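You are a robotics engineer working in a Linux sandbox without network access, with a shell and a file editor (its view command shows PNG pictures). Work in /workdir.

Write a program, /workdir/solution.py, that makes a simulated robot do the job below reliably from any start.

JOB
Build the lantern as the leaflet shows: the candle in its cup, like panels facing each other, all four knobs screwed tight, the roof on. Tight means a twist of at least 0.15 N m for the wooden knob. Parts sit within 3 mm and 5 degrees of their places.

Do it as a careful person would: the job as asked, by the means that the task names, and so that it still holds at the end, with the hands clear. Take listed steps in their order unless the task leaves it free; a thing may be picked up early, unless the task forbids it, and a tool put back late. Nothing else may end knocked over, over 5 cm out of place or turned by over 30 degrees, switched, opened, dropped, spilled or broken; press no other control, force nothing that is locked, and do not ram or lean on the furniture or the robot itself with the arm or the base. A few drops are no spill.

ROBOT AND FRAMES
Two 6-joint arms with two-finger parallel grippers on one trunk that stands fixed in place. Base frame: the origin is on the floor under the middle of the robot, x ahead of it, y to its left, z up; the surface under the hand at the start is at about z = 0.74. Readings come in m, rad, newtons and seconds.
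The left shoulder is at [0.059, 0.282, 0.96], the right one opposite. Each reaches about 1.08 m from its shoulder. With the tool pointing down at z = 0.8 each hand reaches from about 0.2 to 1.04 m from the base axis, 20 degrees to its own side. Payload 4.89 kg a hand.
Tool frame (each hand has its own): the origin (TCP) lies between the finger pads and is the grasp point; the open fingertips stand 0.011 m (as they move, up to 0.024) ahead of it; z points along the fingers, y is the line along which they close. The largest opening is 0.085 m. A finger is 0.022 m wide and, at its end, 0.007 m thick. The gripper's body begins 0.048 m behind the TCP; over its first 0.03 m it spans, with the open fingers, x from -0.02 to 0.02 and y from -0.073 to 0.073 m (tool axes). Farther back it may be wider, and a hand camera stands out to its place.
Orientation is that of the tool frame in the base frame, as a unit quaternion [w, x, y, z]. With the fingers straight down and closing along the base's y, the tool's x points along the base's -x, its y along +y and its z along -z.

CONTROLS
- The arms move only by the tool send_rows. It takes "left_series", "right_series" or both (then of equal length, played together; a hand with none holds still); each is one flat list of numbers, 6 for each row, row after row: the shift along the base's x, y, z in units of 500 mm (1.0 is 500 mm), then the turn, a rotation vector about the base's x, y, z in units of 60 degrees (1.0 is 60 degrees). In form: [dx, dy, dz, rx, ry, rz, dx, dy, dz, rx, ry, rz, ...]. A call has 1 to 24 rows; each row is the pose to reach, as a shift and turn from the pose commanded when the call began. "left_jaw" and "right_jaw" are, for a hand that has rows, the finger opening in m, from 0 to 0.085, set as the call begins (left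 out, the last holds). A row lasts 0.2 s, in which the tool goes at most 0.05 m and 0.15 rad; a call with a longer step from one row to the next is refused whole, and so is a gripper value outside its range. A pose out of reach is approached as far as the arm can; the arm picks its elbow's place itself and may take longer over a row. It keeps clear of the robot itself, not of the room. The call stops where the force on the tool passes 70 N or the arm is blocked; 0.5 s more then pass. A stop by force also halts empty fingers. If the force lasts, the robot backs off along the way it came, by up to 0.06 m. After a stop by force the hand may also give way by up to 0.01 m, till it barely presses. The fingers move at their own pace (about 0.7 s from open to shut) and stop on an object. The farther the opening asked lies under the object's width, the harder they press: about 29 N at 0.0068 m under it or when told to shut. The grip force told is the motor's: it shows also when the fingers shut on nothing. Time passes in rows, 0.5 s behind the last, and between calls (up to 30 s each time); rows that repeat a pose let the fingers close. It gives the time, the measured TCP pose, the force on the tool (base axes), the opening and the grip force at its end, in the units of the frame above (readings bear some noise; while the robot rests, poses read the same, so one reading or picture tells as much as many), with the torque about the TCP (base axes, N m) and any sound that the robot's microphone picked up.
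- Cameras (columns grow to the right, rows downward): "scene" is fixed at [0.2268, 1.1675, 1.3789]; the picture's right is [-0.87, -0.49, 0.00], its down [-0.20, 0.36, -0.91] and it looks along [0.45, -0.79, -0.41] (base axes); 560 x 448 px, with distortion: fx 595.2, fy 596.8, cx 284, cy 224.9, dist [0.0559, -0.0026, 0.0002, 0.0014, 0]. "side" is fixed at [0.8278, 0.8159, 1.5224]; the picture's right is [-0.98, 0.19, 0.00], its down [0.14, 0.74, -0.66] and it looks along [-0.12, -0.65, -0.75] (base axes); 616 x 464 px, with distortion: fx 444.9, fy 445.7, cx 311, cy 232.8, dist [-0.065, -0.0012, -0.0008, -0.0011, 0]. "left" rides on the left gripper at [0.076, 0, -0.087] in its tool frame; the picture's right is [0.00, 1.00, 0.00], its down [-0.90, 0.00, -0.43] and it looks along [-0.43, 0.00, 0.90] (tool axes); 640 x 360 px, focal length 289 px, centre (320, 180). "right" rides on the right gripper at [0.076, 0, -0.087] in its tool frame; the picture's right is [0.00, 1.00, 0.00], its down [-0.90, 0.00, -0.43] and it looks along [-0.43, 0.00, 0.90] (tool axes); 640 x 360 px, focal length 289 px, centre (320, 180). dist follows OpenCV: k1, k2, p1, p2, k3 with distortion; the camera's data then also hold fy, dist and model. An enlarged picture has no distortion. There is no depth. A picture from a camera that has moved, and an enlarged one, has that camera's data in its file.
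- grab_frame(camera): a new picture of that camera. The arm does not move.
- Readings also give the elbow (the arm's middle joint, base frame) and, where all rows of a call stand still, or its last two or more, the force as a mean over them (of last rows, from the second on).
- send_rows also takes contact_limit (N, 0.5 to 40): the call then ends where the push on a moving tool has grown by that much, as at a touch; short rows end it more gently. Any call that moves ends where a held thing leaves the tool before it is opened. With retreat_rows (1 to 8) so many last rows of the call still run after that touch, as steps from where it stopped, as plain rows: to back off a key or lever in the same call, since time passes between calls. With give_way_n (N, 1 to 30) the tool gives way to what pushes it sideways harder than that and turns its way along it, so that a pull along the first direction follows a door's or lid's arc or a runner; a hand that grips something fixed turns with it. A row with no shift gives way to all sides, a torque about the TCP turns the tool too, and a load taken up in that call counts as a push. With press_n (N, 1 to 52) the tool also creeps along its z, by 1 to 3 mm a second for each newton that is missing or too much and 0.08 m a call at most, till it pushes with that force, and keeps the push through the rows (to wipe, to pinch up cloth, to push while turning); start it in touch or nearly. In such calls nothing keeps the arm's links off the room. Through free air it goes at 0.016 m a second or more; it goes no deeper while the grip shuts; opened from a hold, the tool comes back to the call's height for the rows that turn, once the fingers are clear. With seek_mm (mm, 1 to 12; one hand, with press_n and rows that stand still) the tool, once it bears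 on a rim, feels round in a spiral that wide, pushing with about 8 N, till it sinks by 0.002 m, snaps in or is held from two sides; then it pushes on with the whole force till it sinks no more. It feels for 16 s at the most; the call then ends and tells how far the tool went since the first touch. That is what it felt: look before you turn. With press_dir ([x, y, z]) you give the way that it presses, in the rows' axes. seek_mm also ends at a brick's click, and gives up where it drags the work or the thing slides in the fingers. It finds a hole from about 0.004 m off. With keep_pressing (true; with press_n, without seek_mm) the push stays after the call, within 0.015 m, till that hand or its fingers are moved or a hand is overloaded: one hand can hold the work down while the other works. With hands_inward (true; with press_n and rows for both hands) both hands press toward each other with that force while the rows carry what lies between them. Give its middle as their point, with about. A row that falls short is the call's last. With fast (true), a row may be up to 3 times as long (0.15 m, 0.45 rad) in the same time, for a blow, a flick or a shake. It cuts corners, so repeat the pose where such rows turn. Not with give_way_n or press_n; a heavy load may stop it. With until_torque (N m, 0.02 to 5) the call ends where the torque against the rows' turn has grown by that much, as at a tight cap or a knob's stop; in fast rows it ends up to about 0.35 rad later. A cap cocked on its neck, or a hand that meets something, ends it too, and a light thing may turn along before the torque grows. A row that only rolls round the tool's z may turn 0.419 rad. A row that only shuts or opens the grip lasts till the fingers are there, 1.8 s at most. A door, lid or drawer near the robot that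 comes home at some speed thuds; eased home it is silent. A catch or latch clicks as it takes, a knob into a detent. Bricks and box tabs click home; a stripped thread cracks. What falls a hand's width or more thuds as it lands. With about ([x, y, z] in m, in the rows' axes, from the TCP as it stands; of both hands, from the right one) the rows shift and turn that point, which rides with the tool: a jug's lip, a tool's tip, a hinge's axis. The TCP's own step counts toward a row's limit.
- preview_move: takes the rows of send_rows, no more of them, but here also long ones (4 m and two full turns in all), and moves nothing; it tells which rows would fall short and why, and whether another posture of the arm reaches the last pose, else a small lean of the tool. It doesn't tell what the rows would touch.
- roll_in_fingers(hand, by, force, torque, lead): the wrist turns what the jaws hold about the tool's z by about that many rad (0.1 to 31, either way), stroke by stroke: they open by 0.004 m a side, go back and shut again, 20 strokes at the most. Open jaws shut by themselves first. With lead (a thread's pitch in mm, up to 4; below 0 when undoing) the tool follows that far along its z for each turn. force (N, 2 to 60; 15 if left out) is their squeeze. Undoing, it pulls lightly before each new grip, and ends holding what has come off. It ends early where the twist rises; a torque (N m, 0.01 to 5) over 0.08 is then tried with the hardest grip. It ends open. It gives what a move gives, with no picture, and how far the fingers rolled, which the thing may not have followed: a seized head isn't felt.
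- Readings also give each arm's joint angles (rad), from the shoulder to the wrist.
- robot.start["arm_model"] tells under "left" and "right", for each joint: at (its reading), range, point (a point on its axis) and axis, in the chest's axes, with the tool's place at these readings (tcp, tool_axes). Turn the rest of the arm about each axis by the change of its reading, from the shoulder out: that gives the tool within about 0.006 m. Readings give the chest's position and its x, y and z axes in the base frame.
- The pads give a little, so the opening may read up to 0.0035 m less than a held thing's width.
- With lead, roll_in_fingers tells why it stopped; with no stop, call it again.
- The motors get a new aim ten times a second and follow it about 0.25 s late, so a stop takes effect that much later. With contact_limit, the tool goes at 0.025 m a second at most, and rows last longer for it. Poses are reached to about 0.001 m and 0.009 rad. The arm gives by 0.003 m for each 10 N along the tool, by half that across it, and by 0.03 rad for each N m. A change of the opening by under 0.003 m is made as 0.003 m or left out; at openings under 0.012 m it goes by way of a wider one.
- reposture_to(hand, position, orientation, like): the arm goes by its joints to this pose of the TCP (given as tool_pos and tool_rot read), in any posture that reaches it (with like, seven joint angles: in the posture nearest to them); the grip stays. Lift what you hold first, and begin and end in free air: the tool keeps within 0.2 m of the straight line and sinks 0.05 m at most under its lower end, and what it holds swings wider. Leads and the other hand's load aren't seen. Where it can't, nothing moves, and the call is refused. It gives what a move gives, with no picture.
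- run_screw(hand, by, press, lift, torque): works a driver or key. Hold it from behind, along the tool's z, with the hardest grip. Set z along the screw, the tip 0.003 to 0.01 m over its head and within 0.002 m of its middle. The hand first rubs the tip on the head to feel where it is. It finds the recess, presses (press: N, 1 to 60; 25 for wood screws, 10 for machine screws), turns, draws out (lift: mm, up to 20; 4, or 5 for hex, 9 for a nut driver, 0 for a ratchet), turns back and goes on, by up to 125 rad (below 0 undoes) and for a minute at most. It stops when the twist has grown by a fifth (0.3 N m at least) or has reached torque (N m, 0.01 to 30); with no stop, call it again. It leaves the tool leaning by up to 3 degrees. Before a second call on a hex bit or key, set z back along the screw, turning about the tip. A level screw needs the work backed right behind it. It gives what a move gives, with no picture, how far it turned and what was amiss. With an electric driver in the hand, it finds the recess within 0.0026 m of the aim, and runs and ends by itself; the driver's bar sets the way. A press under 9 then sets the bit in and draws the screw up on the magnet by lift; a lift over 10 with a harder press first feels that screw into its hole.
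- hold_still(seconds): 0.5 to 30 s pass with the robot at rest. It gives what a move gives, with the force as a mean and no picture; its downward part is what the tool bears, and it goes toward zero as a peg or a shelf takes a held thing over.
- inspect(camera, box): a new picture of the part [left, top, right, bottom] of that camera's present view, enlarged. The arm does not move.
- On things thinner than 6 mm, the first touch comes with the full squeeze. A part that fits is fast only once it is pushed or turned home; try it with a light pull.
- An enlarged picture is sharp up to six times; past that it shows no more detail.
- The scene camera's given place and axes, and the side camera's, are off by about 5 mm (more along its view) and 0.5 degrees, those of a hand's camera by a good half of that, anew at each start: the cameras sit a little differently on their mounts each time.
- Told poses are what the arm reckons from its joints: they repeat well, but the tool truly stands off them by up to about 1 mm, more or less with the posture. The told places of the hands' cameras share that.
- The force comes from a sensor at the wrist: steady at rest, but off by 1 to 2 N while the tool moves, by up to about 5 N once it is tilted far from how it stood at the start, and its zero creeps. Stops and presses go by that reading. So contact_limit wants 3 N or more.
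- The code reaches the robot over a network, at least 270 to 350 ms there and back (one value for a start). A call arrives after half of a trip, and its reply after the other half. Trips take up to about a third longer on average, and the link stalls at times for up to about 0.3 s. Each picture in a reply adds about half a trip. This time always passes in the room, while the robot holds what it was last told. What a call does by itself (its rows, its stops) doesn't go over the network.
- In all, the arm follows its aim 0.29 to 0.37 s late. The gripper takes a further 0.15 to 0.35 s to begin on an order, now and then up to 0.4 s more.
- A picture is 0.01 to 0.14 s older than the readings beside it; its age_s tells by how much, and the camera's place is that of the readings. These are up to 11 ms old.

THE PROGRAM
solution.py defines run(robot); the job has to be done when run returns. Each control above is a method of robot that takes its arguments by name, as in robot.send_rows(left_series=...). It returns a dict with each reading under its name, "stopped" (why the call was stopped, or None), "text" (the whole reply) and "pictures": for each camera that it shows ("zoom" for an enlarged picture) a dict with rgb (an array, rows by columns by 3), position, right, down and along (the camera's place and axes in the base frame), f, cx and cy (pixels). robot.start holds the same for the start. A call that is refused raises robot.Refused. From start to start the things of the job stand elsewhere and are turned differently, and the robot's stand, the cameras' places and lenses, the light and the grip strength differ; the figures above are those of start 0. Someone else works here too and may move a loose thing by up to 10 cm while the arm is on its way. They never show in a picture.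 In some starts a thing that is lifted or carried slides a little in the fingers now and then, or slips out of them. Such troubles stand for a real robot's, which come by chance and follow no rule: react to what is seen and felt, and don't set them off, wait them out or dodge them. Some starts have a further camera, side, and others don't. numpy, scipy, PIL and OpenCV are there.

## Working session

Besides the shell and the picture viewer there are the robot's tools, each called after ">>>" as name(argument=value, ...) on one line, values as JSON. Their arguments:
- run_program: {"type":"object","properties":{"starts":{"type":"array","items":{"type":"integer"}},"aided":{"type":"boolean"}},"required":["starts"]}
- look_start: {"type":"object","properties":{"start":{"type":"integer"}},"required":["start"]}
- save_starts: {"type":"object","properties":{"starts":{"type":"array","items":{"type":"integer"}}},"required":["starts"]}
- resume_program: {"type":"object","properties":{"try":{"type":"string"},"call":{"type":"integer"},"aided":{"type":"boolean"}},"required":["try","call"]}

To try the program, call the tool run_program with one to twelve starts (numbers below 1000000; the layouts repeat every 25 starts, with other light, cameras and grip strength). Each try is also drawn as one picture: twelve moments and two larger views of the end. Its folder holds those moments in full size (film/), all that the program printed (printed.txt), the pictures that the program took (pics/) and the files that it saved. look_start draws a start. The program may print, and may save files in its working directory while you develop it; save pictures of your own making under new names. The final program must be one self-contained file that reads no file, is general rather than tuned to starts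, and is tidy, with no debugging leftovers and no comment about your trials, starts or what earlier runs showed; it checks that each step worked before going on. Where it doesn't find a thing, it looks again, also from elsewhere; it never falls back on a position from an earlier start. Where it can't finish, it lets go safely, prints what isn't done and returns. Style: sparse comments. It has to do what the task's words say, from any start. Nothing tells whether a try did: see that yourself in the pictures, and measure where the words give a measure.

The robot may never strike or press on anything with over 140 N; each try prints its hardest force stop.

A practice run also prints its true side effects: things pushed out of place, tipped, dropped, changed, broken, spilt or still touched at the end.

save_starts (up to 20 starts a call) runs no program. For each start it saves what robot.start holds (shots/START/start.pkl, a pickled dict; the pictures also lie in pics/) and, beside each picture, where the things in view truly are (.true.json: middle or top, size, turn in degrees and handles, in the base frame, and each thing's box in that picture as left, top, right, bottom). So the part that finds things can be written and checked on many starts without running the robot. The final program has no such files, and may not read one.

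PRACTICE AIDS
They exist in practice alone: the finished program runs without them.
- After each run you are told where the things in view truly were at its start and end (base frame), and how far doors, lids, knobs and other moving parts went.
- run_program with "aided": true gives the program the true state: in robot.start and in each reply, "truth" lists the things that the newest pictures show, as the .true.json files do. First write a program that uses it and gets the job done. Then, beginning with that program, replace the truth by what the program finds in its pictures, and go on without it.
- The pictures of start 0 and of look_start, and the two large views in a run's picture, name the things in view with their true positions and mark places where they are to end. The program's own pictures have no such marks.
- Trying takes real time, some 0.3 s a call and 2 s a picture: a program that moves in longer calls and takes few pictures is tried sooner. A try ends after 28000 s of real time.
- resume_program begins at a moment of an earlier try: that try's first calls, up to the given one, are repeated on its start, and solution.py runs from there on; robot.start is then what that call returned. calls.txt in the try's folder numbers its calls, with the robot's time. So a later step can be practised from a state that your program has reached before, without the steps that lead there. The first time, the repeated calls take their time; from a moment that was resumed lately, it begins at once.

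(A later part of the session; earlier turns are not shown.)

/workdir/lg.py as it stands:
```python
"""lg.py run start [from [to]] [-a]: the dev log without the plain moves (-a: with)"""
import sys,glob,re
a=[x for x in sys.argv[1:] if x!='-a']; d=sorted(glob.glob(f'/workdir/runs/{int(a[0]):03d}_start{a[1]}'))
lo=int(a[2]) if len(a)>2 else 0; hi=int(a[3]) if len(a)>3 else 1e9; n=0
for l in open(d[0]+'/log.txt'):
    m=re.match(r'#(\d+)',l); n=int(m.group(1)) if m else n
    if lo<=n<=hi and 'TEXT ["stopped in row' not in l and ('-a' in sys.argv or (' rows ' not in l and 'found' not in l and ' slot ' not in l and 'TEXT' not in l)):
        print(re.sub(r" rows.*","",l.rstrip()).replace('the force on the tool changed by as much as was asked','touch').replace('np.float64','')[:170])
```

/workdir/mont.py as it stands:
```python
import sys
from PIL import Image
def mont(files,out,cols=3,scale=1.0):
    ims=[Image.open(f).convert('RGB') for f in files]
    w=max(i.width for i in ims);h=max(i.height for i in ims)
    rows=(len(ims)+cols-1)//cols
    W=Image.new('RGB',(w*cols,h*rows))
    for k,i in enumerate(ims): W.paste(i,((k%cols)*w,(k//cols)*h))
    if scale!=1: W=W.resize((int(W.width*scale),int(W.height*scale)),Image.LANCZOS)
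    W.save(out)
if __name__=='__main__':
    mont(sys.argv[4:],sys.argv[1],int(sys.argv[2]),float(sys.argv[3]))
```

```bash
cd /workdir; ls runs/027_start63 | grep -E "d04[2-4]"; python3 lg.py 027 63 424 442 -a; cat src/c_vision.py
```

```text
d0424_check.jpg
d0424_lantern.jpg
d0427_measure.jpg
d0436_grip.jpg
d0436_lantern.jpg
d0436_near.jpg
#424   lantern (688.2 36.4 740.8|78.4 t0.1) <0.61 -0.14 0.17|0.08 0.09 0.10> q 0.68 n 438
#424   check top frame <0.11 -0.01 0.08|-0.07 -0.12 0.03> q 0.66 0.34 n 279
#424 ===== knob cpu 93 rss 352
#424 plan knob right (756.1 -362.4 769.4|-144.4 t0.0) -> (646.3 100.3 912.3|-146.6 t0.1) 0.01
#425 L (450.2 419.9 1100.2|179.7 t0.1) w51.1 F[-0.3, 0.3, -0.5] T[-0.03, -0.02, 0.04]
#426 R (756.6 -362.3 817.6|-144.7 t0.2) w40.9 F[-0.4, -0.4, 0.6] T[0.06, -0.07, 0.02]
#427   flipped 0.64 0.65
#427   flipped 0.64 0.35
#427   flipped 0.64 0.47
#427   measure knob (755.9 -362.5 741.7|35.6 t0.0) <-0.22 -0.11 -0.20|0.00 -0.01 0.06> q 0.64 n 149
#428 R (755.9 -362.2 769.6|-144.3 t0.4) w40.9 F[0.1, -0.5, 0.8] T[0.09, 0.01, 0.02]
#429 R (755.9 -362.3 769.6|-144.3 t0.4) w24.8 F[-0.3, -0.3, 0.6] T[0.07, -0.04, 0.02]
#429   width 0.0248
#430 R (755.6 -362.3 794.7|-144.3 t0.4) w24.8 F[0.0, 0.1, -0.3] T[0.01, 0.0, 0.02]
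#431 R (711.7 -214.9 941.0|-144.7 t0.4) w24.8 F[-0.1, -0.3, -0.1] T[0.06, -0.01, 0.03]
#432 R (597.0 39.8 943.6|-146.2 t0.4) w24.8 F[-0.4, -0.3, 0.0] T[0.06, -0.07, 0.01]
#433 R (646.3 100.4 944.7|-146.8 t0.3) w24.8 F[-0.1, -0.5, -0.1] T[0.08, -0.03, 0.0]
#434 R (646.3 100.3 944.8|-146.8 t0.3) w24.8 F[-0.5, -0.3, -0.3] T[0.05, -0.05, 0.02]
#436   grip knob <0.06 -0.00 -0.67|-0.06 0.16 0.01> q 0.72 0.70 n 113
#436   lantern (686.4 35.1 740.2|78.3 t0.1) <-1.81 -1.37 -0.59|0.03 -0.04 -0.02> q 0.44 n 426
#436   near <-0.47 -0.36 -0.07|0.01 -0.01 0.15> q 0.22 n 18
#437 R (644.8 99.7 929.8|-146.8 t0.3) w24.8 F[-0.4, -0.2, 0.0] T[0.05, -0.06, 0.04]
#438 R (644.3 97.8 922.3|-146.8 t0.3) w24.8 F[-0.2, -0.2, 0.3] T[0.04, -0.02, 0.03]
#439 R (644.1 97.9 919.9|-146.8 t0.3) w24.8 F[-0.1, -0.1, 1.2] T[0.02, 0.02, 0.02] STOP[stopped in row 7 (right hand): touch; the commanded pose now lies on the row's lin
#439   lowered <-0.46 -1.03 2.47|-0.01 0.21 -0.09>
#440 TEXT ['fingers rolled: 2.618', 'strokes: 2', 'stopped: the grip shut on nothing']
#440 R (643.9 98.0 916.9|-116.9 t0.6) w0.0 F[-0.3, -0.2, 0.3] T[0.04, -0.04, 0.03] STOP[the grip shut on nothing] roll [-0.0005 -0.0009  0.0327]
#441 R (643.7 98.0 957.0|-116.9 t0.6) w0.0 F[-0.6, 0.0, -0.5] T[0.01, -0.08, -0.01]
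#442 R (644.0 97.8 964.9|-146.6 t0.5) w0.0 F[-0.4, -0.1, -0.3] T[0.03, -0.06, 0.01]
#442 SETBACK a knob does not get tight


# ---------------------------------------------------------------- pictures and model fitting

MOUNT_SPREAD = np.array([3 * MM] * 3 + [0.3 * DEG] * 3)
RESTING = np.array([0.02, 0.02, 0.001, 0.002, 0.002, 0.3])
PERCHED = np.array([0.02, 0.02, 0.004, 0.06, 0.06, 0.3])


def tint(rgb):
    return np.log(rgb + 12)


class View:
    """A hand camera's picture, with the tool's pose and the camera's true place on the tool."""

    def __init__(self, picture, mount, opening):
        told = np.eye(4)
        told[:3, :3] = Rotation.from_matrix(np.c_[picture["right"], picture["down"], picture["along"]]).as_matrix()
        told[:3, 3] = picture["position"]
        self.tool = told @ inv(MOUNT)
        self.mount = mount
        self.fingers = fingers(round(max(opening, 0) / MM))
        self.f = picture["f"]
        self.centre = np.array([picture["cx"], picture["cy"]]) - 0.5
        self.size = np.array(picture["rgb"].shape[1::-1])
        image = cv2.GaussianBlur(picture["rgb"].astype(np.float32), (0, 0), 0.8)
        self.image = (256 * image).astype(np.uint16)
        self.edges, self.noise = self.find_edges(image)

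    @property
    def camera(self):
        return self.tool @ self.mount

    def in_tool(self):
        """The same picture, with the tool's frame for the world."""
        view = copy.copy(self)
        view.tool = np.eye(4)
        return view

    def project(self, points):
        q = apply(inv(self.camera), points)
        return q[..., :2] / np.maximum(q[..., 2:], 1e-4) * self.f + self.centre

    def scale(self, point):
        """Pixels to the metre at this point."""
        return self.f / max(apply(inv(self.camera), point)[2], 0.02)

    def shows(self, pixels, border=3):
        return (pixels > border).all(-1) & (pixels < self.size - 1 - border).all(-1)

    def read(self, pixels):
        grid = pixels.reshape(len(pixels), -1, 2).astype(np.float32)
        out = np.vstack([cv2.remap(self.image, grid[k:k + 30000], None, cv2.INTER_LINEAR, borderMode=cv2.BORDER_REPLICATE)
                         for k in range(0, len(grid), 30000)])
        return out.reshape(*pixels.shape[:-1], 3) / np.float32(256)

    def find_edges(self, image):
        """Thin edges as unit vectors of twice their normal's angle, and the noise in the gradient."""
        gx, gy = (cv2.Sobel(image, cv2.CV_32F, *d, scale=1 / 8) for d in ((1, 0), (0, 1)))
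        double = np.dstack([dot(gx, gx) - dot(gy, gy), 2 * dot(gx, gy)])
        power = norm(double) + 1e-6
        noise = max(1.0, 3 * float(np.sqrt(np.quantile(power[::4, ::4], 0.3))))
        angle = np.arctan2(double[..., 1], double[..., 0]) / 2
        x, y = np.meshgrid(*(np.arange(n, dtype=np.float32) for n in self.size))
        ridge = np.ones(power.shape, bool)
        for s in (-1, 1):
            ridge &= power >= cv2.remap(power, x + s * np.cos(angle), y + s * np.sin(angle), cv2.INTER_LINEAR)
        return (double * (127 * ridge / (power + 4 * noise ** 2))[..., None]).round().astype(np.int8), noise

    def free_of_gripper(self):
        free = np.ones(self.image.shape[:2], np.uint8)
        for solid in self.fingers.solids:
            corners = self.project(apply(self.tool, solid)).clip(-2e4, 2e4)
            cv2.fillConvexPoly(free, cv2.convexHull(corners.astype(np.int32)), 0)
        return cv2.erode(free, np.ones((2 * int(self.f / 100) + 1,) * 2, np.uint8))

    def bare(self):
        """The pixels that show empty table top, and the table's colour."""
        colours = tint(cv2.GaussianBlur(self.image / np.float32(256), (0, 0), 0.8))
        slope = np.sqrt(sum(cv2.Sobel(colours, cv2.CV_32F, *d, scale=1 / 8) ** 2 for d in ((1, 0), (0, 1))).mean(2))
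        smooth = (slope < max(0.012, 4 * np.quantile(slope[::4, ::4], 0.1))) * self.free_of_gripper
        count, labels, stats, _ = cv2.connectedComponentsWithStats(cv2.erode(smooth, np.ones((3, 3))), connectivity=4)
        pixels = self.project(grid(0.5, 0.01) * [0.4, 1, 1] + [0.85, 0, TABLE])
        x, y = pixels[self.shows(pixels)].astype(int).T
        votes = np.bincount(labels[y, x], minlength=count) * (np.arange(count) > 0)
        table = np.median(colours[labels == votes.argmax()][::7], axis=0)
        bare = np.zeros(count, np.uint8)
        for label in np.flatnonzero((stats[:, 4] > 1500) & (votes > 0)):
            bare[label] = np.std(np.median(colours[labels == label][::7], axis=0) - table) < 0.02
        return bare[labels], table

    def lookup(self, mask, points):
        pixels = self.project(points)
        x, y = np.moveaxis(np.round(pixels).clip(0, self.size - 1).astype(int), -1, 0)
        return self.shows(pixels) & (mask[y, x] > 0)

    def normals(self, points, tangents):
        along = self.project(points + 1e-4 * tangents) - self.project(points)
        return along[:, ::-1] * [1, -1] / np.maximum(norm(along), 1e-9)[:, None]

    def nearest_edges(self, pixels, normals, reach):
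        """Distance along each normal to the best edge, and how clear that edge is (0 to 1)."""
        steps = np.arange(-2 * np.ceil(reach) - 3, 2 * np.ceil(reach) + 4) / 2
        tangents = normals[:, ::-1] * [1, -1]
        grid = (pixels[:, None, None] + steps[:, None, None] * normals[:, None, None]
                + np.arange(-2, 3)[:, None] * tangents[:, None, None])
        profile = self.read(grid).mean(2)
        slope = norm(profile[:, 2:] - profile[:, :-2])
        before, here, after = slope[:, :-2], slope[:, 1:-1], slope[:, 2:]
        steps = steps[2:-2]
        merit = (here >= after) * (here > before) * here / (here + 6 * self.noise) * np.exp(-(steps / reach) ** 2)
        best = np.arange(len(pixels)), merit.argmax(1)
        before, here, after = before[best], here[best], after[best]
        distance = steps[best[1]] + 0.25 * ((before - after) / np.minimum(before - 2 * here + after, -1e-6)).clip(-1, 1)
        return distance, (merit[best] > 0) * here ** 2 / (here ** 2 + (1.5 * self.noise) ** 2)


@functools.lru_cache(20)
def edge_field(view, blur, masked):
    """A view's edges spread over some pixels, in bytes about 128; the third channel tells where the picture counts."""
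    free = view.free_of_gripper.copy() if masked else np.ones_like(view.free_of_gripper)
    free[[0, -1]] = free[:, [0, -1]] = 0
    spread = cv2.GaussianBlur((view.edges * free[..., None]).astype(np.float32), (0, 0), blur) * float(2.5 * blur / 127)
    return (np.dstack([spread * (free / np.maximum(norm(spread), 1))[..., None], free]) * 127 + 128.5).astype(np.uint8)


def in_line(eye, middle, radius, others):
    """Those of the others that may come between the eye and a ball."""
    if not others:
        return []
    sight, toward = middle - eye, np.array([apply(T, shape.middle) for shape, T in others]) - eye
    shares = (toward @ sight / (sight @ sight)).clip(0, 1)
    misses = 0.8 * norm(toward - np.outer(shares, sight)) - radius * shares
    return [body for body, miss in zip(others, misses) if miss < body[0].radius]


def visible_outline(view, shape, T, others):
    eye = view.camera[:3, 3]
    points, tangents = shape.outline(apply(inv(T), eye))
    world = apply(T, points)
    seen = view.shows(view.project(world))
    for other, P in in_line(eye, apply(T, shape.middle), shape.radius, others + [(view.fingers, view.tool)] * (shape is not PADS)):
        back = inv(P)
        seen[seen] = ~other.hides(apply(back, eye), apply(back, world[seen]), 0.7 * MM)
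    return points[seen], tangents[seen]


def edge_support(view, points, tangents, shifts, blur, masked):
    """Summed edge response, and the number of points that count, for each shift of an outline."""
    field = edge_field(view, 2 ** (round(2 * np.log2(max(blur, 0.8))) / 2), masked)
    nx, ny = view.normals(points + shifts.mean(0), tangents).T.astype(np.float32)
    back = inv(view.camera)
    a, b = apply(back, points).astype(np.float32), (shifts @ back[:3, :3].T).astype(np.float32)
    zoom = np.float32(view.f) / np.maximum(a[:, 2] + b[:, 2:], np.float32(0.01))
    u, v = ((a[:, k] + b[:, k:k + 1]) * zoom + np.float32(view.centre[k]) for k in (0, 1))
    found = cv2.remap(field, u, v, cv2.INTER_LINEAR, borderValue=(128, 128, 128)) - np.float32(128)
    return (found[..., 0] @ (nx * nx - ny * ny) + found[..., 1] @ (2 * nx * ny)) / 127, found[..., 2].sum(1) / 127


def best_guess(views, shape, guesses, shifts, step, others, masked=True):
    """Of all the guessed poses, each under all the shifts, the one that most edges agree with, and its merit."""
    best, most = guesses[0], -np.inf
    for T in guesses:
        support, count = np.zeros(len(shifts)), np.zeros(len(shifts))
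        for view in views:
            points, tangents = visible_outline(view, shape, T, others)
            if len(points) > 4:
                thin = slice(None, None, 1 + len(points) // 300)
                s, n = edge_support(view, apply(T, points[thin]), tangents[thin] @ T[:3, :3].T, shifts,
                                    0.6 * step * view.scale(apply(T, shape.middle)), masked)
                support += s
                count += n
        merit = support / np.maximum(count, max(0.7 * count.max(), 0.2 * min(len(shape.points), 300) * len(views)))
        if merit.max() > most:
            best, most = shift(*shifts[merit.argmax()]) @ T, merit.max()
    return best, most


def grid(reach, step, a=(1, 0, 0), b=(0, 1, 0)):
    ticks = np.arange(-round(reach / step), round(reach / step) + 1) * step
    return (ticks[:, None, None] * np.asarray(a) + ticks[:, None] * np.asarray(b)).reshape(-1, 3)


class Matches:
    """Edge points of a shape, each with the line in the picture that it was found on."""

    def __init__(self, view, shape, T, others, reach):
        self.view = view
        self.points, tangents = visible_outline(view, shape, T, others)
        if not len(self.points):
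            return
        world = apply(T, self.points)
        pixels = view.project(world)
        self.normals = view.normals(world, tangents @ T[:3, :3].T)
        reach = max(2.0, reach * view.scale(world.mean(0)))
        distance, self.clear = view.nearest_edges(pixels, self.normals, reach)
        self.lines = (pixels * self.normals).sum(1) + distance
        self.width = reach / 2

    def equations(self, T):
        """Residuals (pixels), their weights, and their change with the point's place."""
        camera = self.view.camera
        world = apply(T, self.points)
        q = apply(inv(camera), world)
        residual = self.lines - (self.view.project(world) * self.normals).sum(1)
        slope = np.c_[self.normals, -(self.normals * q[:, :2]).sum(1) / q[:, 2]] * self.view.f / q[:, 2:]
        return residual, self.clear / (1 + (residual / self.width) ** 2) ** 2, slope @ camera[:3, :3].T, world


class Fit:
    """A shape's pose, fitted to the edges in some views; quality is the share of its edges found."""

    def __init__(self, views, shape, T, spread=RESTING, others=(), reach=1.5 * MM, prior=None):
        prior = T if prior is None else prior
        stiffness = np.diag(spread ** -2.0)
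        stiffness[3:, 3:] += (not shape.period) * 1e6 * np.outer(T[:3, 2], T[:3, 2])
        self.pose, self.quality, self.count = T, 0.0, 0
        for share in (1, 0.7, 0.45, 0.3, 0.2):
            self.matches = [m for m in (Matches(v, shape, self.pose, list(others), share * reach) for v in views)
                            if len(m.points)]
            if not self.matches:
                return
            for _ in range(3):
                A, b = stiffness.copy(), stiffness @ offset(self.pose, prior)
                for match in self.matches:
                    residual, weight, slope, world = match.equations(self.pose)
                    J = np.c_[slope, np.cross(world - self.pose[:3, 3], slope)]
                    A += J.T @ (J * weight[:, None]) / 2
                    b += J.T @ (weight * residual) / 2
                self.pose = moved(self.pose, np.linalg.solve(A, b))
        for match in self.matches:
            match.trust = match.equations(self.pose)[1]
        weights = np.concatenate([m.trust for m in self.matches])
        self.quality, self.count = weights.mean(), len(weights)


def locate(views, shape, T, reach, swing, others=(), spread=RESTING):
    """Fits a shape that lies within reach (m) and swing (rad) of pose T, at that height."""
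    others = list(others)
    step = max(reach / 14, 0.6 * MM, 0.8 / max(v.scale(T[:3, 3]) for v in views))
    while True:
        width = max(norm(shape.vertices[:, :2]).max(), shape.radius * np.sin(lean(T)))
        turns = round(swing * width / step / 1.5)
        guesses = [spun(T, shape.middle, k * swing / max(turns, 1) * UP) for k in range(-turns, turns + 1)]
        T = best_guess(views, shape, guesses, grid(reach, step), step, others)[0]
        if step <= 1.5 * MM:
            return Fit(views, shape, T, spread, others, 1.5 * step + 0.5 * MM)
        reach, swing, step = 2 * step, min(swing, 3 * step / width), max(step / 3, 1.2 * MM)


def calibrate(mount, groups):
    """Corrects a camera's mount (in place) from groups of fits; each group saw one thing at rest."""
    poses = [fits[0].pose for fits, _, _ in groups]
    size = 6 + 6 * len(groups)
    for width in (30, 10, 4, 2, 1.5, 1.5):
        A, b = np.zeros((size, size)), np.zeros(size)
        A[:6, :6] = np.diag(MOUNT_SPREAD ** -2.0)
        b[:6] = A[:6, :6] @ offset(mount, MOUNT)
        for k, (fits, prior, spread) in enumerate(groups):
            own = np.arange(6 + 6 * k, 12 + 6 * k)
            A[own, own] = spread ** -2.0
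            b[own] = spread ** -2.0 * offset(poses[k], prior)
            both = np.r_[0:6, own]
            for fit in fits:
                for match in fit.matches:
                    residual, _, slope, world = match.equations(poses[k])
                    weight = match.trust / (1 + (residual / width) ** 2) * 30 / max(match.trust.sum(), 30)
                    tool, eye = match.view.tool[:3, :3], match.view.camera[:3, 3]
                    J = np.c_[-slope @ tool, -np.cross(world - eye, slope) @ tool,
                              slope, np.cross(world - poses[k][:3, 3], slope)]
                    A[np.ix_(both, both)] += J.T @ (J * weight[:, None])
                    b[both] += J.T @ (weight * residual)
        change = np.linalg.solve(A, b)
        mount[:] = moved(mount, change[:6])
        poses = [moved(T, change[6 + 6 * k:12 + 6 * k]) for k, T in enumerate(poses)]
    return poses


def fit_pads(views):
    """Finds the open pads in the hand's own pictures, as a group for calibrate."""
    views = [v.in_tool() for v in views]
    spread = np.array([3 * MM] * 3 + [0.3 * DEG] * 3)
    guesses = [best_guess(views, PADS, [shift(z=z)], grid(13 * MM, 0.6 * MM), 0.6 * MM, [], masked=False)[0]
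               for z in np.arange(-12, 13, 1.5) * MM]
    best = max((Fit(views, PADS, T, spread, reach=0.8 * MM) for T in guesses), key=lambda fit: fit.quality)
    return [Fit(views, PADS, best.pose, spread, reach=0.6 * MM)], np.eye(4), np.array([0.1 * MM] * 3 + [0.002] * 3)
```

```bash
cd /workdir; python3 mont.py /tmp/m.png 2 1.0 runs/027_start63/d0436_lantern.jpg runs/027_start63/d0436_near.jpg runs/027_start63/d0424_lantern.jpg runs/027_start63/d0436_grip.jpg; grep -h -A2 "grip knob" runs/0{16,24,26,27}_start*/log.txt | grep -E "lantern|near" | paste - - | awk '{print}' | sed -e 's/lantern ([^)]*)//' | sort -t q -k3 | head -150
```

```text
#436    <-1.81 -1.37 -0.59|0.03 -0.04 -0.02> q 0.44 n 426	#436   near <-0.47 -0.36 -0.07|0.01 -0.01 0.15> q 0.22 n 18
#383    <-0.19 0.17 -0.74|0.06 -0.00 0.11> q 0.63 n 249	#383   near <-0.16 0.12 -0.03|-0.00 -0.00 -0.04> q 0.26 n 14
#389    <0.42 -0.88 -0.37|0.05 0.09 0.01> q 0.50 n 516	#389   near <-0.29 0.07 -0.06|-0.01 0.02 0.03> q 0.26 n 16
#398    <0.00 -1.66 0.23|0.01 0.10 0.15> q 0.54 n 244	#398   near <-0.17 0.88 -0.03|-0.02 0.00 0.21> q 0.30 n 14
#379    <-0.47 -2.15 -0.08|-0.19 -0.07 0.11> q 0.53 n 423	#379   near <0.15 -0.04 0.02|0.00 0.00 0.04> q 0.31 n 14
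#420    <0.80 2.14 -0.73|0.05 -0.01 -0.14> q 0.49 n 242	#420   near <-0.05 -0.59 -0.02|0.01 0.00 -0.13> q 0.32 n 14
#422    <0.14 -0.40 -0.68|-0.03 -0.04 -0.26> q 0.43 n 491	#422   near <-0.65 0.30 -0.03|-0.01 -0.01 0.17> q 0.32 n 14
#343    <0.55 0.86 -0.99|0.09 -0.06 0.20> q 0.65 n 248	#343   near <0.26 -0.45 0.06|0.01 0.01 0.05> q 0.33 n 14
#476    <-0.02 1.20 -0.49|0.08 -0.06 -0.14> q 0.47 n 466	#476   near <-0.06 -0.06 -0.02|0.00 -0.00 -0.01> q 0.33 n 14
#301    <0.52 -1.31 0.47|0.01 -0.10 -0.05> q 0.61 n 407	#301   near <-0.24 0.53 -0.01|-0.01 -0.00 -0.03> q 0.33 n 16
#511    <0.57 -1.16 1.19|0.17 -0.21 -0.03> q 0.54 n 662	#511   near <-0.10 0.31 -0.02|-0.01 -0.00 -0.00> q 0.33 n 16
#417    <-0.37 0.93 -1.30|0.05 0.07 -0.02> q 0.44 n 489	#417   near <0.22 0.00 0.03|-0.00 0.01 -0.03> q 0.34 n 14
#396    <-0.96 0.07 0.95|0.00 0.28 0.02> q 0.54 n 595	#396   near <-0.03 -0.38 0.00|0.01 0.00 0.07> q 0.35 n 16
#465    <1.15 -0.74 -0.68|0.11 -0.11 0.26> q 0.39 n 608	#465   near <0.16 0.11 0.04|-0.00 0.00 -0.05> q 0.36 n 14
#418    <-0.09 -0.92 0.14|-0.13 -0.04 -0.17> q 0.60 n 360	#418   near <0.16 0.47 0.08|-0.01 0.00 0.08> q 0.37 n 14
#405    <-1.62 -1.08 -1.48|0.00 -0.02 0.11> q 0.42 n 429	#405   near <-0.68 -0.10 -0.09|-0.00 -0.02 0.15> q 0.37 n 16
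#313    <0.53 -0.84 -0.29|-0.01 -0.07 -0.04> q 0.54 n 405	#313   near <-1.00 -0.39 -0.13|0.00 -0.03 0.30> q 0.37 n 18
#318    <0.72 0.06 -0.74|0.03 -0.02 -0.19> q 0.59 n 407	#318   near <-0.19 0.07 0.02|-0.00 -0.03 0.03> q 0.38 n 16
#621    <0.59 -0.98 0.80|-0.03 -0.07 0.08> q 0.54 n 640	#621   near <0.20 0.48 -0.01|-0.00 0.02 -0.08> q 0.38 n 16
#292    <0.08 -0.59 -0.04|0.03 -0.19 -0.03> q 0.60 n 409	#292   near <0.44 0.14 0.09|0.00 0.01 -0.12> q 0.39 n 14
#431    <-2.65 -1.03 -1.69|-0.13 0.01 0.19> q 0.53 n 458	#431   near <0.00 -0.16 0.02|0.01 -0.00 0.02> q 0.39 n 71
#337    <-0.73 0.07 0.32|0.07 0.08 0.20> q 0.58 n 360	#337   near <0.13 -0.14 -0.01|0.00 0.00 -0.05> q 0.40 n 14
#525    <-0.05 -0.04 0.15|-0.04 0.00 0.05> q 0.57 n 604	#525   near <-0.01 -0.21 -0.02|0.01 0.00 -0.03> q 0.40 n 14
#385    <-0.06 0.12 0.29|0.01 0.00 0.01> q 0.64 n 243	#385   near <-0.24 0.53 0.02|-0.01 -0.01 0.10> q 0.41 n 14
#491    <-0.67 0.39 -0.39|-0.04 0.04 -0.09> q 0.44 n 435	#491   near <-0.01 -0.64 -0.07|0.01 -0.00 -0.10> q 0.41 n 14
#427    <-0.85 -0.35 0.04|0.11 0.07 0.20> q 0.51 n 626	#427   near <-0.36 0.19 -0.05|-0.01 -0.01 0.09> q 0.41 n 16
#323    <-0.56 0.51 1.06|0.01 0.10 -0.08> q 0.57 n 367	#323   near <-0.09 0.33 0.01|-0.01 -0.00 0.09> q 0.42 n 12
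#290    <-0.15 0.61 -0.22|0.03 0.06 0.04> q 0.60 n 244	#290   near <-0.44 -0.53 -0.08|0.01 -0.01 -0.18> q 0.42 n 14
#454    <0.67 0.80 -1.51|0.04 -0.01 -0.16> q 0.50 n 244	#454   near <-0.44 -0.41 -0.09|0.01 -0.01 -0.16> q 0.42 n 14
#502    <0.07 -0.51 0.03|0.07 -0.05 -0.04> q 0.62 n 462	#502   near <-0.29 0.71 -0.08|-0.02 -0.01 -0.10> q 0.42 n 14
#348    <-0.51 0.23 0.74|0.17 -0.05 -0.03> q 0.54 n 572	#348   near <0.36 -0.26 0.02|0.01 0.01 0.11> q 0.42 n 15
#370    <0.11 2.12 -0.54|0.38 -0.23 -0.09> q 0.56 n 403	#370   near <-0.28 0.42 0.01|-0.02 -0.01 -0.07> q 0.42 n 16
#382    <-1.10 -0.11 0.39|0.02 -0.00 -0.10> q 0.56 n 647	#382   near <0.35 -0.34 -0.00|0.01 0.01 0.04> q 0.42 n 16
#447    <-0.21 -0.97 0.69|-0.13 0.04 0.13> q 0.54 n 625	#447   near <0.22 0.28 0.05|-0.00 0.00 -0.08> q 0.43 n 14
#337    <1.80 -0.97 -0.50|-0.06 -0.35 0.04> q 0.56 n 400	#337   near <0.34 0.90 0.09|-0.02 0.01 -0.21> q 0.44 n 14
#342    <-1.33 0.24 0.92|0.01 0.05 0.27> q 0.60 n 250	#342   near <-0.52 -0.15 -0.03|0.01 -0.01 0.07> q 0.44 n 14
#354    <0.95 0.45 -0.14|-0.02 -0.11 -0.14> q 0.58 n 568	#354   near <-0.09 -0.32 -0.02|0.02 -0.01 0.18> q 0.44 n 15
#360    <-1.36 1.18 -0.51|-0.02 -0.11 -0.10> q 0.55 n 407	#360   near <-0.33 -0.34 -0.04|0.04 -0.03 -0.00> q 0.44 n 80
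#367    <0.07 -0.01 0.00|0.03 0.06 0.16> q 0.62 n 243	#367   near <-0.25 -0.31 -0.04|0.01 -0.00 -0.10> q 0.45 n 14
#432    <0.35 -0.42 0.42|0.05 -0.09 -0.02> q 0.52 n 487	#432   near <0.08 -0.08 -0.00|0.00 0.00 -0.03> q 0.45 n 14
#459    <0.47 0.36 -0.44|-0.03 -0.01 -0.05> q 0.47 n 566	#459   near <-0.21 -0.17 -0.05|0.01 -0.01 -0.00> q 0.45 n 14
#468    <-0.93 -0.39 0.30|0.06 0.04 0.67> q 0.60 n 366	#468   near <-0.21 0.06 -0.00|-0.00 -0.00 0.06> q 0.45 n 14
#431    <0.22 0.09 -0.51|0.03 0.09 -0.03> q 0.60 n 466	#431   near <0.08 0.54 0.01|-0.00 0.01 0.02> q 0.45 n 15
#392    <0.05 1.17 0.21|0.10 -0.08 0.01> q 0.56 n 428	#392   near <-0.16 0.00 -0.03|0.00 -0.01 0.00> q 0.46 n 14
#403    <-0.57 -1.05 -0.46|-0.11 0.02 0.28> q 0.54 n 353	#403   near <-0.50 -0.11 -0.06|0.00 -0.01 0.00> q 0.46 n 14
#429    <0.52 0.76 -1.56|0.04 -0.21 0.08> q 0.68 n 248	#429   near <0.26 0.24 0.03|-0.01 0.01 0.00> q 0.46 n 14
#438    <0.05 -0.79 0.05|0.05 0.03 0.43> q 0.60 n 360	#438   near <-0.26 -0.15 -0.07|0.00 -0.00 -0.05> q 0.46 n 14
#443    <0.82 -0.31 0.29|-0.02 -0.13 -0.23> q 0.45 n 453	#443   near <-0.41 -0.38 -0.08|0.01 -0.01 -0.02> q 0.46 n 14
#463    <0.63 -1.40 -0.61|-0.26 -0.26 0.03> q 0.54 n 626	#463   near <0.27 0.17 0.03|-0.00 0.01 -0.08> q 0.46 n 14
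#477    <0.11 -0.39 0.68|-0.02 -0.09 0.05> q 0.61 n 463	#477   near <-0.51 -0.02 -0.08|0.01 -0.02 0.01> q 0.46 n 15
#374    <0.36 -0.60 -0.24|0.05 -0.13 -0.04> q 0.52 n 408	#374   near <-0.75 0.80 -0.03|-0.02 -0.03 0.00> q 0.46 n 16
#370    <-0.76 0.12 1.24|0.00 0.00 -0.25> q 0.53 n 363	#370   near <-0.06 -0.31 -0.04|0.01 -0.00 -0.02> q 0.47 n 14
#372    <-2.00 -1.10 0.87|-0.03 -0.01 -1.44> q 0.61 n 260	#372   near <-0.46 -0.36 -0.10|0.01 -0.01 -0.06> q 0.47 n 14
#348    <0.61 -0.59 -0.16|0.03 0.00 0.07> q 0.62 n 412	#348   near <-0.36 -0.07 -0.05|-0.00 -0.01 0.09> q 0.47 n 16
#442    <-0.61 0.68 0.30|0.29 0.11 0.41> q 0.63 n 389	#442   near <0.08 -0.23 0.23|-0.01 0.02 0.13> q 0.47 n 79
#370    <0.67 -0.10 -0.34|-0.06 0.05 -0.02> q 0.69 n 243	#370   near <-0.58 0.25 -0.03|-0.01 -0.01 0.16> q 0.48 n 14
#415    <-0.90 -0.05 0.02|-0.06 0.03 -0.14> q 0.58 n 472	#415   near <0.11 -0.15 -0.01|0.01 0.00 0.03> q 0.48 n 14
#443    <-0.36 0.10 0.34|-0.02 0.07 -0.02> q 0.56 n 649	#443   near <0.52 0.08 0.03|-0.00 0.01 0.12> q 0.48 n 14
#526    <-0.61 -0.39 -0.25|-0.02 0.10 -0.12> q 0.63 n 362	#526   near <-0.05 0.09 -0.02|-0.00 0.00 0.02> q 0.48 n 14
#278    <0.25 -0.61 -0.25|0.03 0.03 -0.05> q 0.63 n 412	#278   near <-0.54 0.19 -0.06|-0.01 0.01 0.06> q 0.48 n 16
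#392    <-0.32 -0.50 0.03|0.15 0.00 0.16> q 0.43 n 599	#392   near <-0.12 0.25 0.00|-0.01 -0.01 0.02> q 0.48 n 16
#465    <-0.74 0.88 0.10|0.03 -0.03 -0.08> q 0.57 n 408	#465   near <0.46 -0.73 0.03|0.04 -0.00 0.09> q 0.48 n 16
#397    <2.32 0.60 0.18|-0.03 -0.15 0.21> q 0.60 n 240	#397   near <-0.15 0.58 -0.03|-0.01 -0.01 0.07> q 0.49 n 11
#320    <-0.32 -0.53 0.39|-0.01 0.01 0.14> q 0.63 n 495	#320   near <0.06 -0.03 0.02|0.00 0.00 -0.02> q 0.49 n 14
#461    <-0.66 0.49 -0.57|0.07 0.08 -0.03> q 0.56 n 453	#461   near <0.49 -0.14 0.04|0.00 0.01 -0.06> q 0.49 n 14
#465    <-0.14 -0.17 0.74|-0.04 -0.00 -0.17> q 0.67 n 327	#465   near <0.05 0.07 -0.01|-0.00 0.00 0.02> q 0.49 n 14
#374    <-0.35 -0.05 0.11|0.02 0.22 -0.14> q 0.51 n 415	#374   near <-0.07 -0.21 -0.01|0.00 -0.00 0.01> q 0.49 n 16
#394    <0.39 0.32 0.17|0.13 -0.01 -0.05> q 0.66 n 418	#394   near <-0.25 -0.32 -0.05|0.02 -0.01 -0.09> q 0.49 n 16
#485    <-0.99 -0.29 -0.13|-0.00 0.03 -0.05> q 0.60 n 570	#485   near <0.05 0.28 -0.02|-0.00 0.01 -0.02> q 0.49 n 16
#345    <-1.88 -1.17 0.94|-0.16 -0.09 -0.02> q 0.58 n 421	#345   near <0.03 -0.08 0.16|-0.01 0.01 0.06> q 0.49 n 65
#329    <-0.22 -0.01 0.44|0.09 0.10 0.16> q 0.65 n 377	#329   near <-0.44 -0.38 -0.21|0.03 -0.06 0.12> q 0.49 n 85
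#386    <-0.63 0.02 0.40|-0.08 0.11 0.11> q 0.62 n 360	#386   near <0.04 -0.25 -0.02|0.01 0.00 -0.04> q 0.50 n 14
#410    <-0.14 1.08 0.54|-0.06 -0.10 -0.25> q 0.49 n 572	#410   near <0.10 -0.34 -0.01|0.01 0.00 0.08> q 0.50 n 14
#452    <0.40 -0.09 1.46|-0.00 -0.09 0.29> q 0.55 n 354	#452   near <-0.23 0.12 -0.05|-0.00 -0.00 -0.02> q 0.50 n 14
#355    <0.47 1.06 0.66|0.11 -0.01 0.03> q 0.65 n 396	#355   near <-0.49 -0.37 -0.07|0.03 -0.02 -0.15> q 0.50 n 16
#375    <1.40 -0.48 0.39|-0.03 -0.11 0.03> q 0.66 n 512	#375   near <0.48 -0.35 0.00|-0.00 0.02 0.09> q 0.50 n 16
#366    <-0.47 2.16 -0.09|0.35 0.00 -0.19> q 0.55 n 636	#366   near <0.45 0.06 0.04|-0.00 0.01 0.11> q 0.51 n 14
#408    <0.68 0.70 0.15|0.10 -0.21 -0.29> q 0.60 n 444	#408   near <0.46 0.37 0.09|-0.02 0.01 0.07> q 0.51 n 14
#371    <-2.45 0.63 0.46|0.01 -0.01 -0.12> q 0.64 n 392	#371   near <-0.21 -0.33 -0.02|0.02 -0.03 -0.01> q 0.51 n 77
#425    <1.04 0.05 -1.03|-0.03 0.03 0.08> q 0.46 n 344	#425   near <-0.11 -0.09 -0.04|0.00 -0.00 -0.02> q 0.52 n 12
#392    <-0.18 -0.79 0.10|-0.13 0.08 0.05> q 0.61 n 353	#392   near <-0.40 -0.15 -0.06|0.00 -0.01 -0.00> q 0.52 n 14
#442    <-0.15 0.66 -0.22|0.02 0.02 -0.10> q 0.65 n 398	#442   near <-0.40 -0.20 -0.10|-0.01 0.01 -0.10> q 0.52 n 16
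#530    <-0.70 -0.49 0.51|0.01 0.05 0.05> q 0.67 n 576	#530   near <0.10 0.44 -0.04|-0.00 0.02 -0.04> q 0.53 n 16
#299    <-0.31 0.37 0.42|-0.00 0.06 0.04> q 0.67 n 249	#299   near <-0.06 0.16 -0.03|-0.00 -0.00 0.02> q 0.54 n 14
#357    <-0.13 -0.71 0.38|-0.11 -0.01 0.02> q 0.67 n 494	#357   near <0.18 -0.07 0.01|0.00 0.00 -0.04> q 0.55 n 14
#336    <-1.20 0.42 0.40|0.07 0.13 -0.02> q 0.68 n 590	#336   near <0.56 -0.17 0.01|0.01 0.01 0.10> q 0.56 n 14
#595    <-0.26 0.40 0.13|0.09 -0.05 0.10> q 0.65 n 341	#595   near <0.41 0.28 -0.01|-0.01 0.01 0.06> q 0.56 n 14
#352    <-0.56 0.00 -1.51|-0.12 -0.10 -0.05> q 0.61 n 246	#352   near <0.41 -0.10 0.02|0.00 0.01 -0.06> q 0.57 n 14
#487    <-1.35 0.31 -0.43|0.20 -0.16 -0.24> q 0.56 n 400	#487   near <-0.05 -0.07 -0.08|0.03 -0.01 0.04> q 0.58 n 65
#365    <1.11 0.59 -0.21|0.11 -0.09 -0.12> q 0.66 n 399	#365   near <-0.04 0.10 -0.00|-0.05 -0.01 -0.04> q 0.59 n 76
#394    <-0.67 -0.34 0.36|0.02 -0.00 -0.03> q 0.65 n 668	#394   near <0.06 -0.26 -0.03|-0.00 0.01 -0.02> q 0.60 n 16
#314    <0.27 0.83 -0.03|0.09 -0.09 0.14> q 0.70 n 380	#314   near <0.32 -0.26 0.03|-0.00 0.00 0.19> q 0.60 n 75
#427    <0.94 -0.34 -0.78|-0.06 -0.14 0.05> q 0.65 n 383	#427   near <-0.02 -0.37 -0.16|0.06 -0.00 0.01> q 0.61 n 74
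#367    <0.82 -0.63 0.36|-0.15 -0.08 -0.29> q 0.56 n 383	#367   near <-0.36 -0.23 0.06|0.04 0.03 -0.10> q 0.62 n 73
#325    <0.78 -0.38 -0.89|-0.10 -0.08 -0.32> q 0.61 n 402	#325   near <-0.20 -0.11 0.14|-0.02 0.02 0.07> q 0.62 n 78
#414    <1.15 0.68 -0.70|0.18 -0.14 -0.25> q 0.58 n 411	#414   near <-0.43 0.27 -0.18|0.00 -0.11 -0.14> q 0.64 n 76
#421    <0.97 1.36 -1.70|0.20 -0.13 -0.11> q 0.58 n 405	#421   near <-0.24 -0.19 -0.15|0.05 -0.00 -0.00> q 0.64 n 85
#405    <1.29 -0.30 0.69|-0.15 -0.19 -0.06> q 0.66 n 366	#405   near <-0.06 -0.16 -0.03|0.02 -0.01 -0.06> q 0.66 n 73
#448    <0.46 0.05 0.62|0.03 -0.04 -0.12> q 0.68 n 375	#448   near <-0.44 0.11 -0.40|0.05 -0.05 -0.15> q 0.67 n 83
#489    <1.12 0.06 -0.80|0.06 -0.03 0.01> q 0.68 n 399	#489   near <-0.35 -0.05 -0.04|-0.02 0.02 0.05> q 0.67 n 93
#488    <1.34 0.19 -0.68|0.08 -0.09 0.20> q 0.60 n 367	#488   near <-0.85 -0.08 -0.03|-0.02 -0.12 0.13> q 0.69 n 78
```

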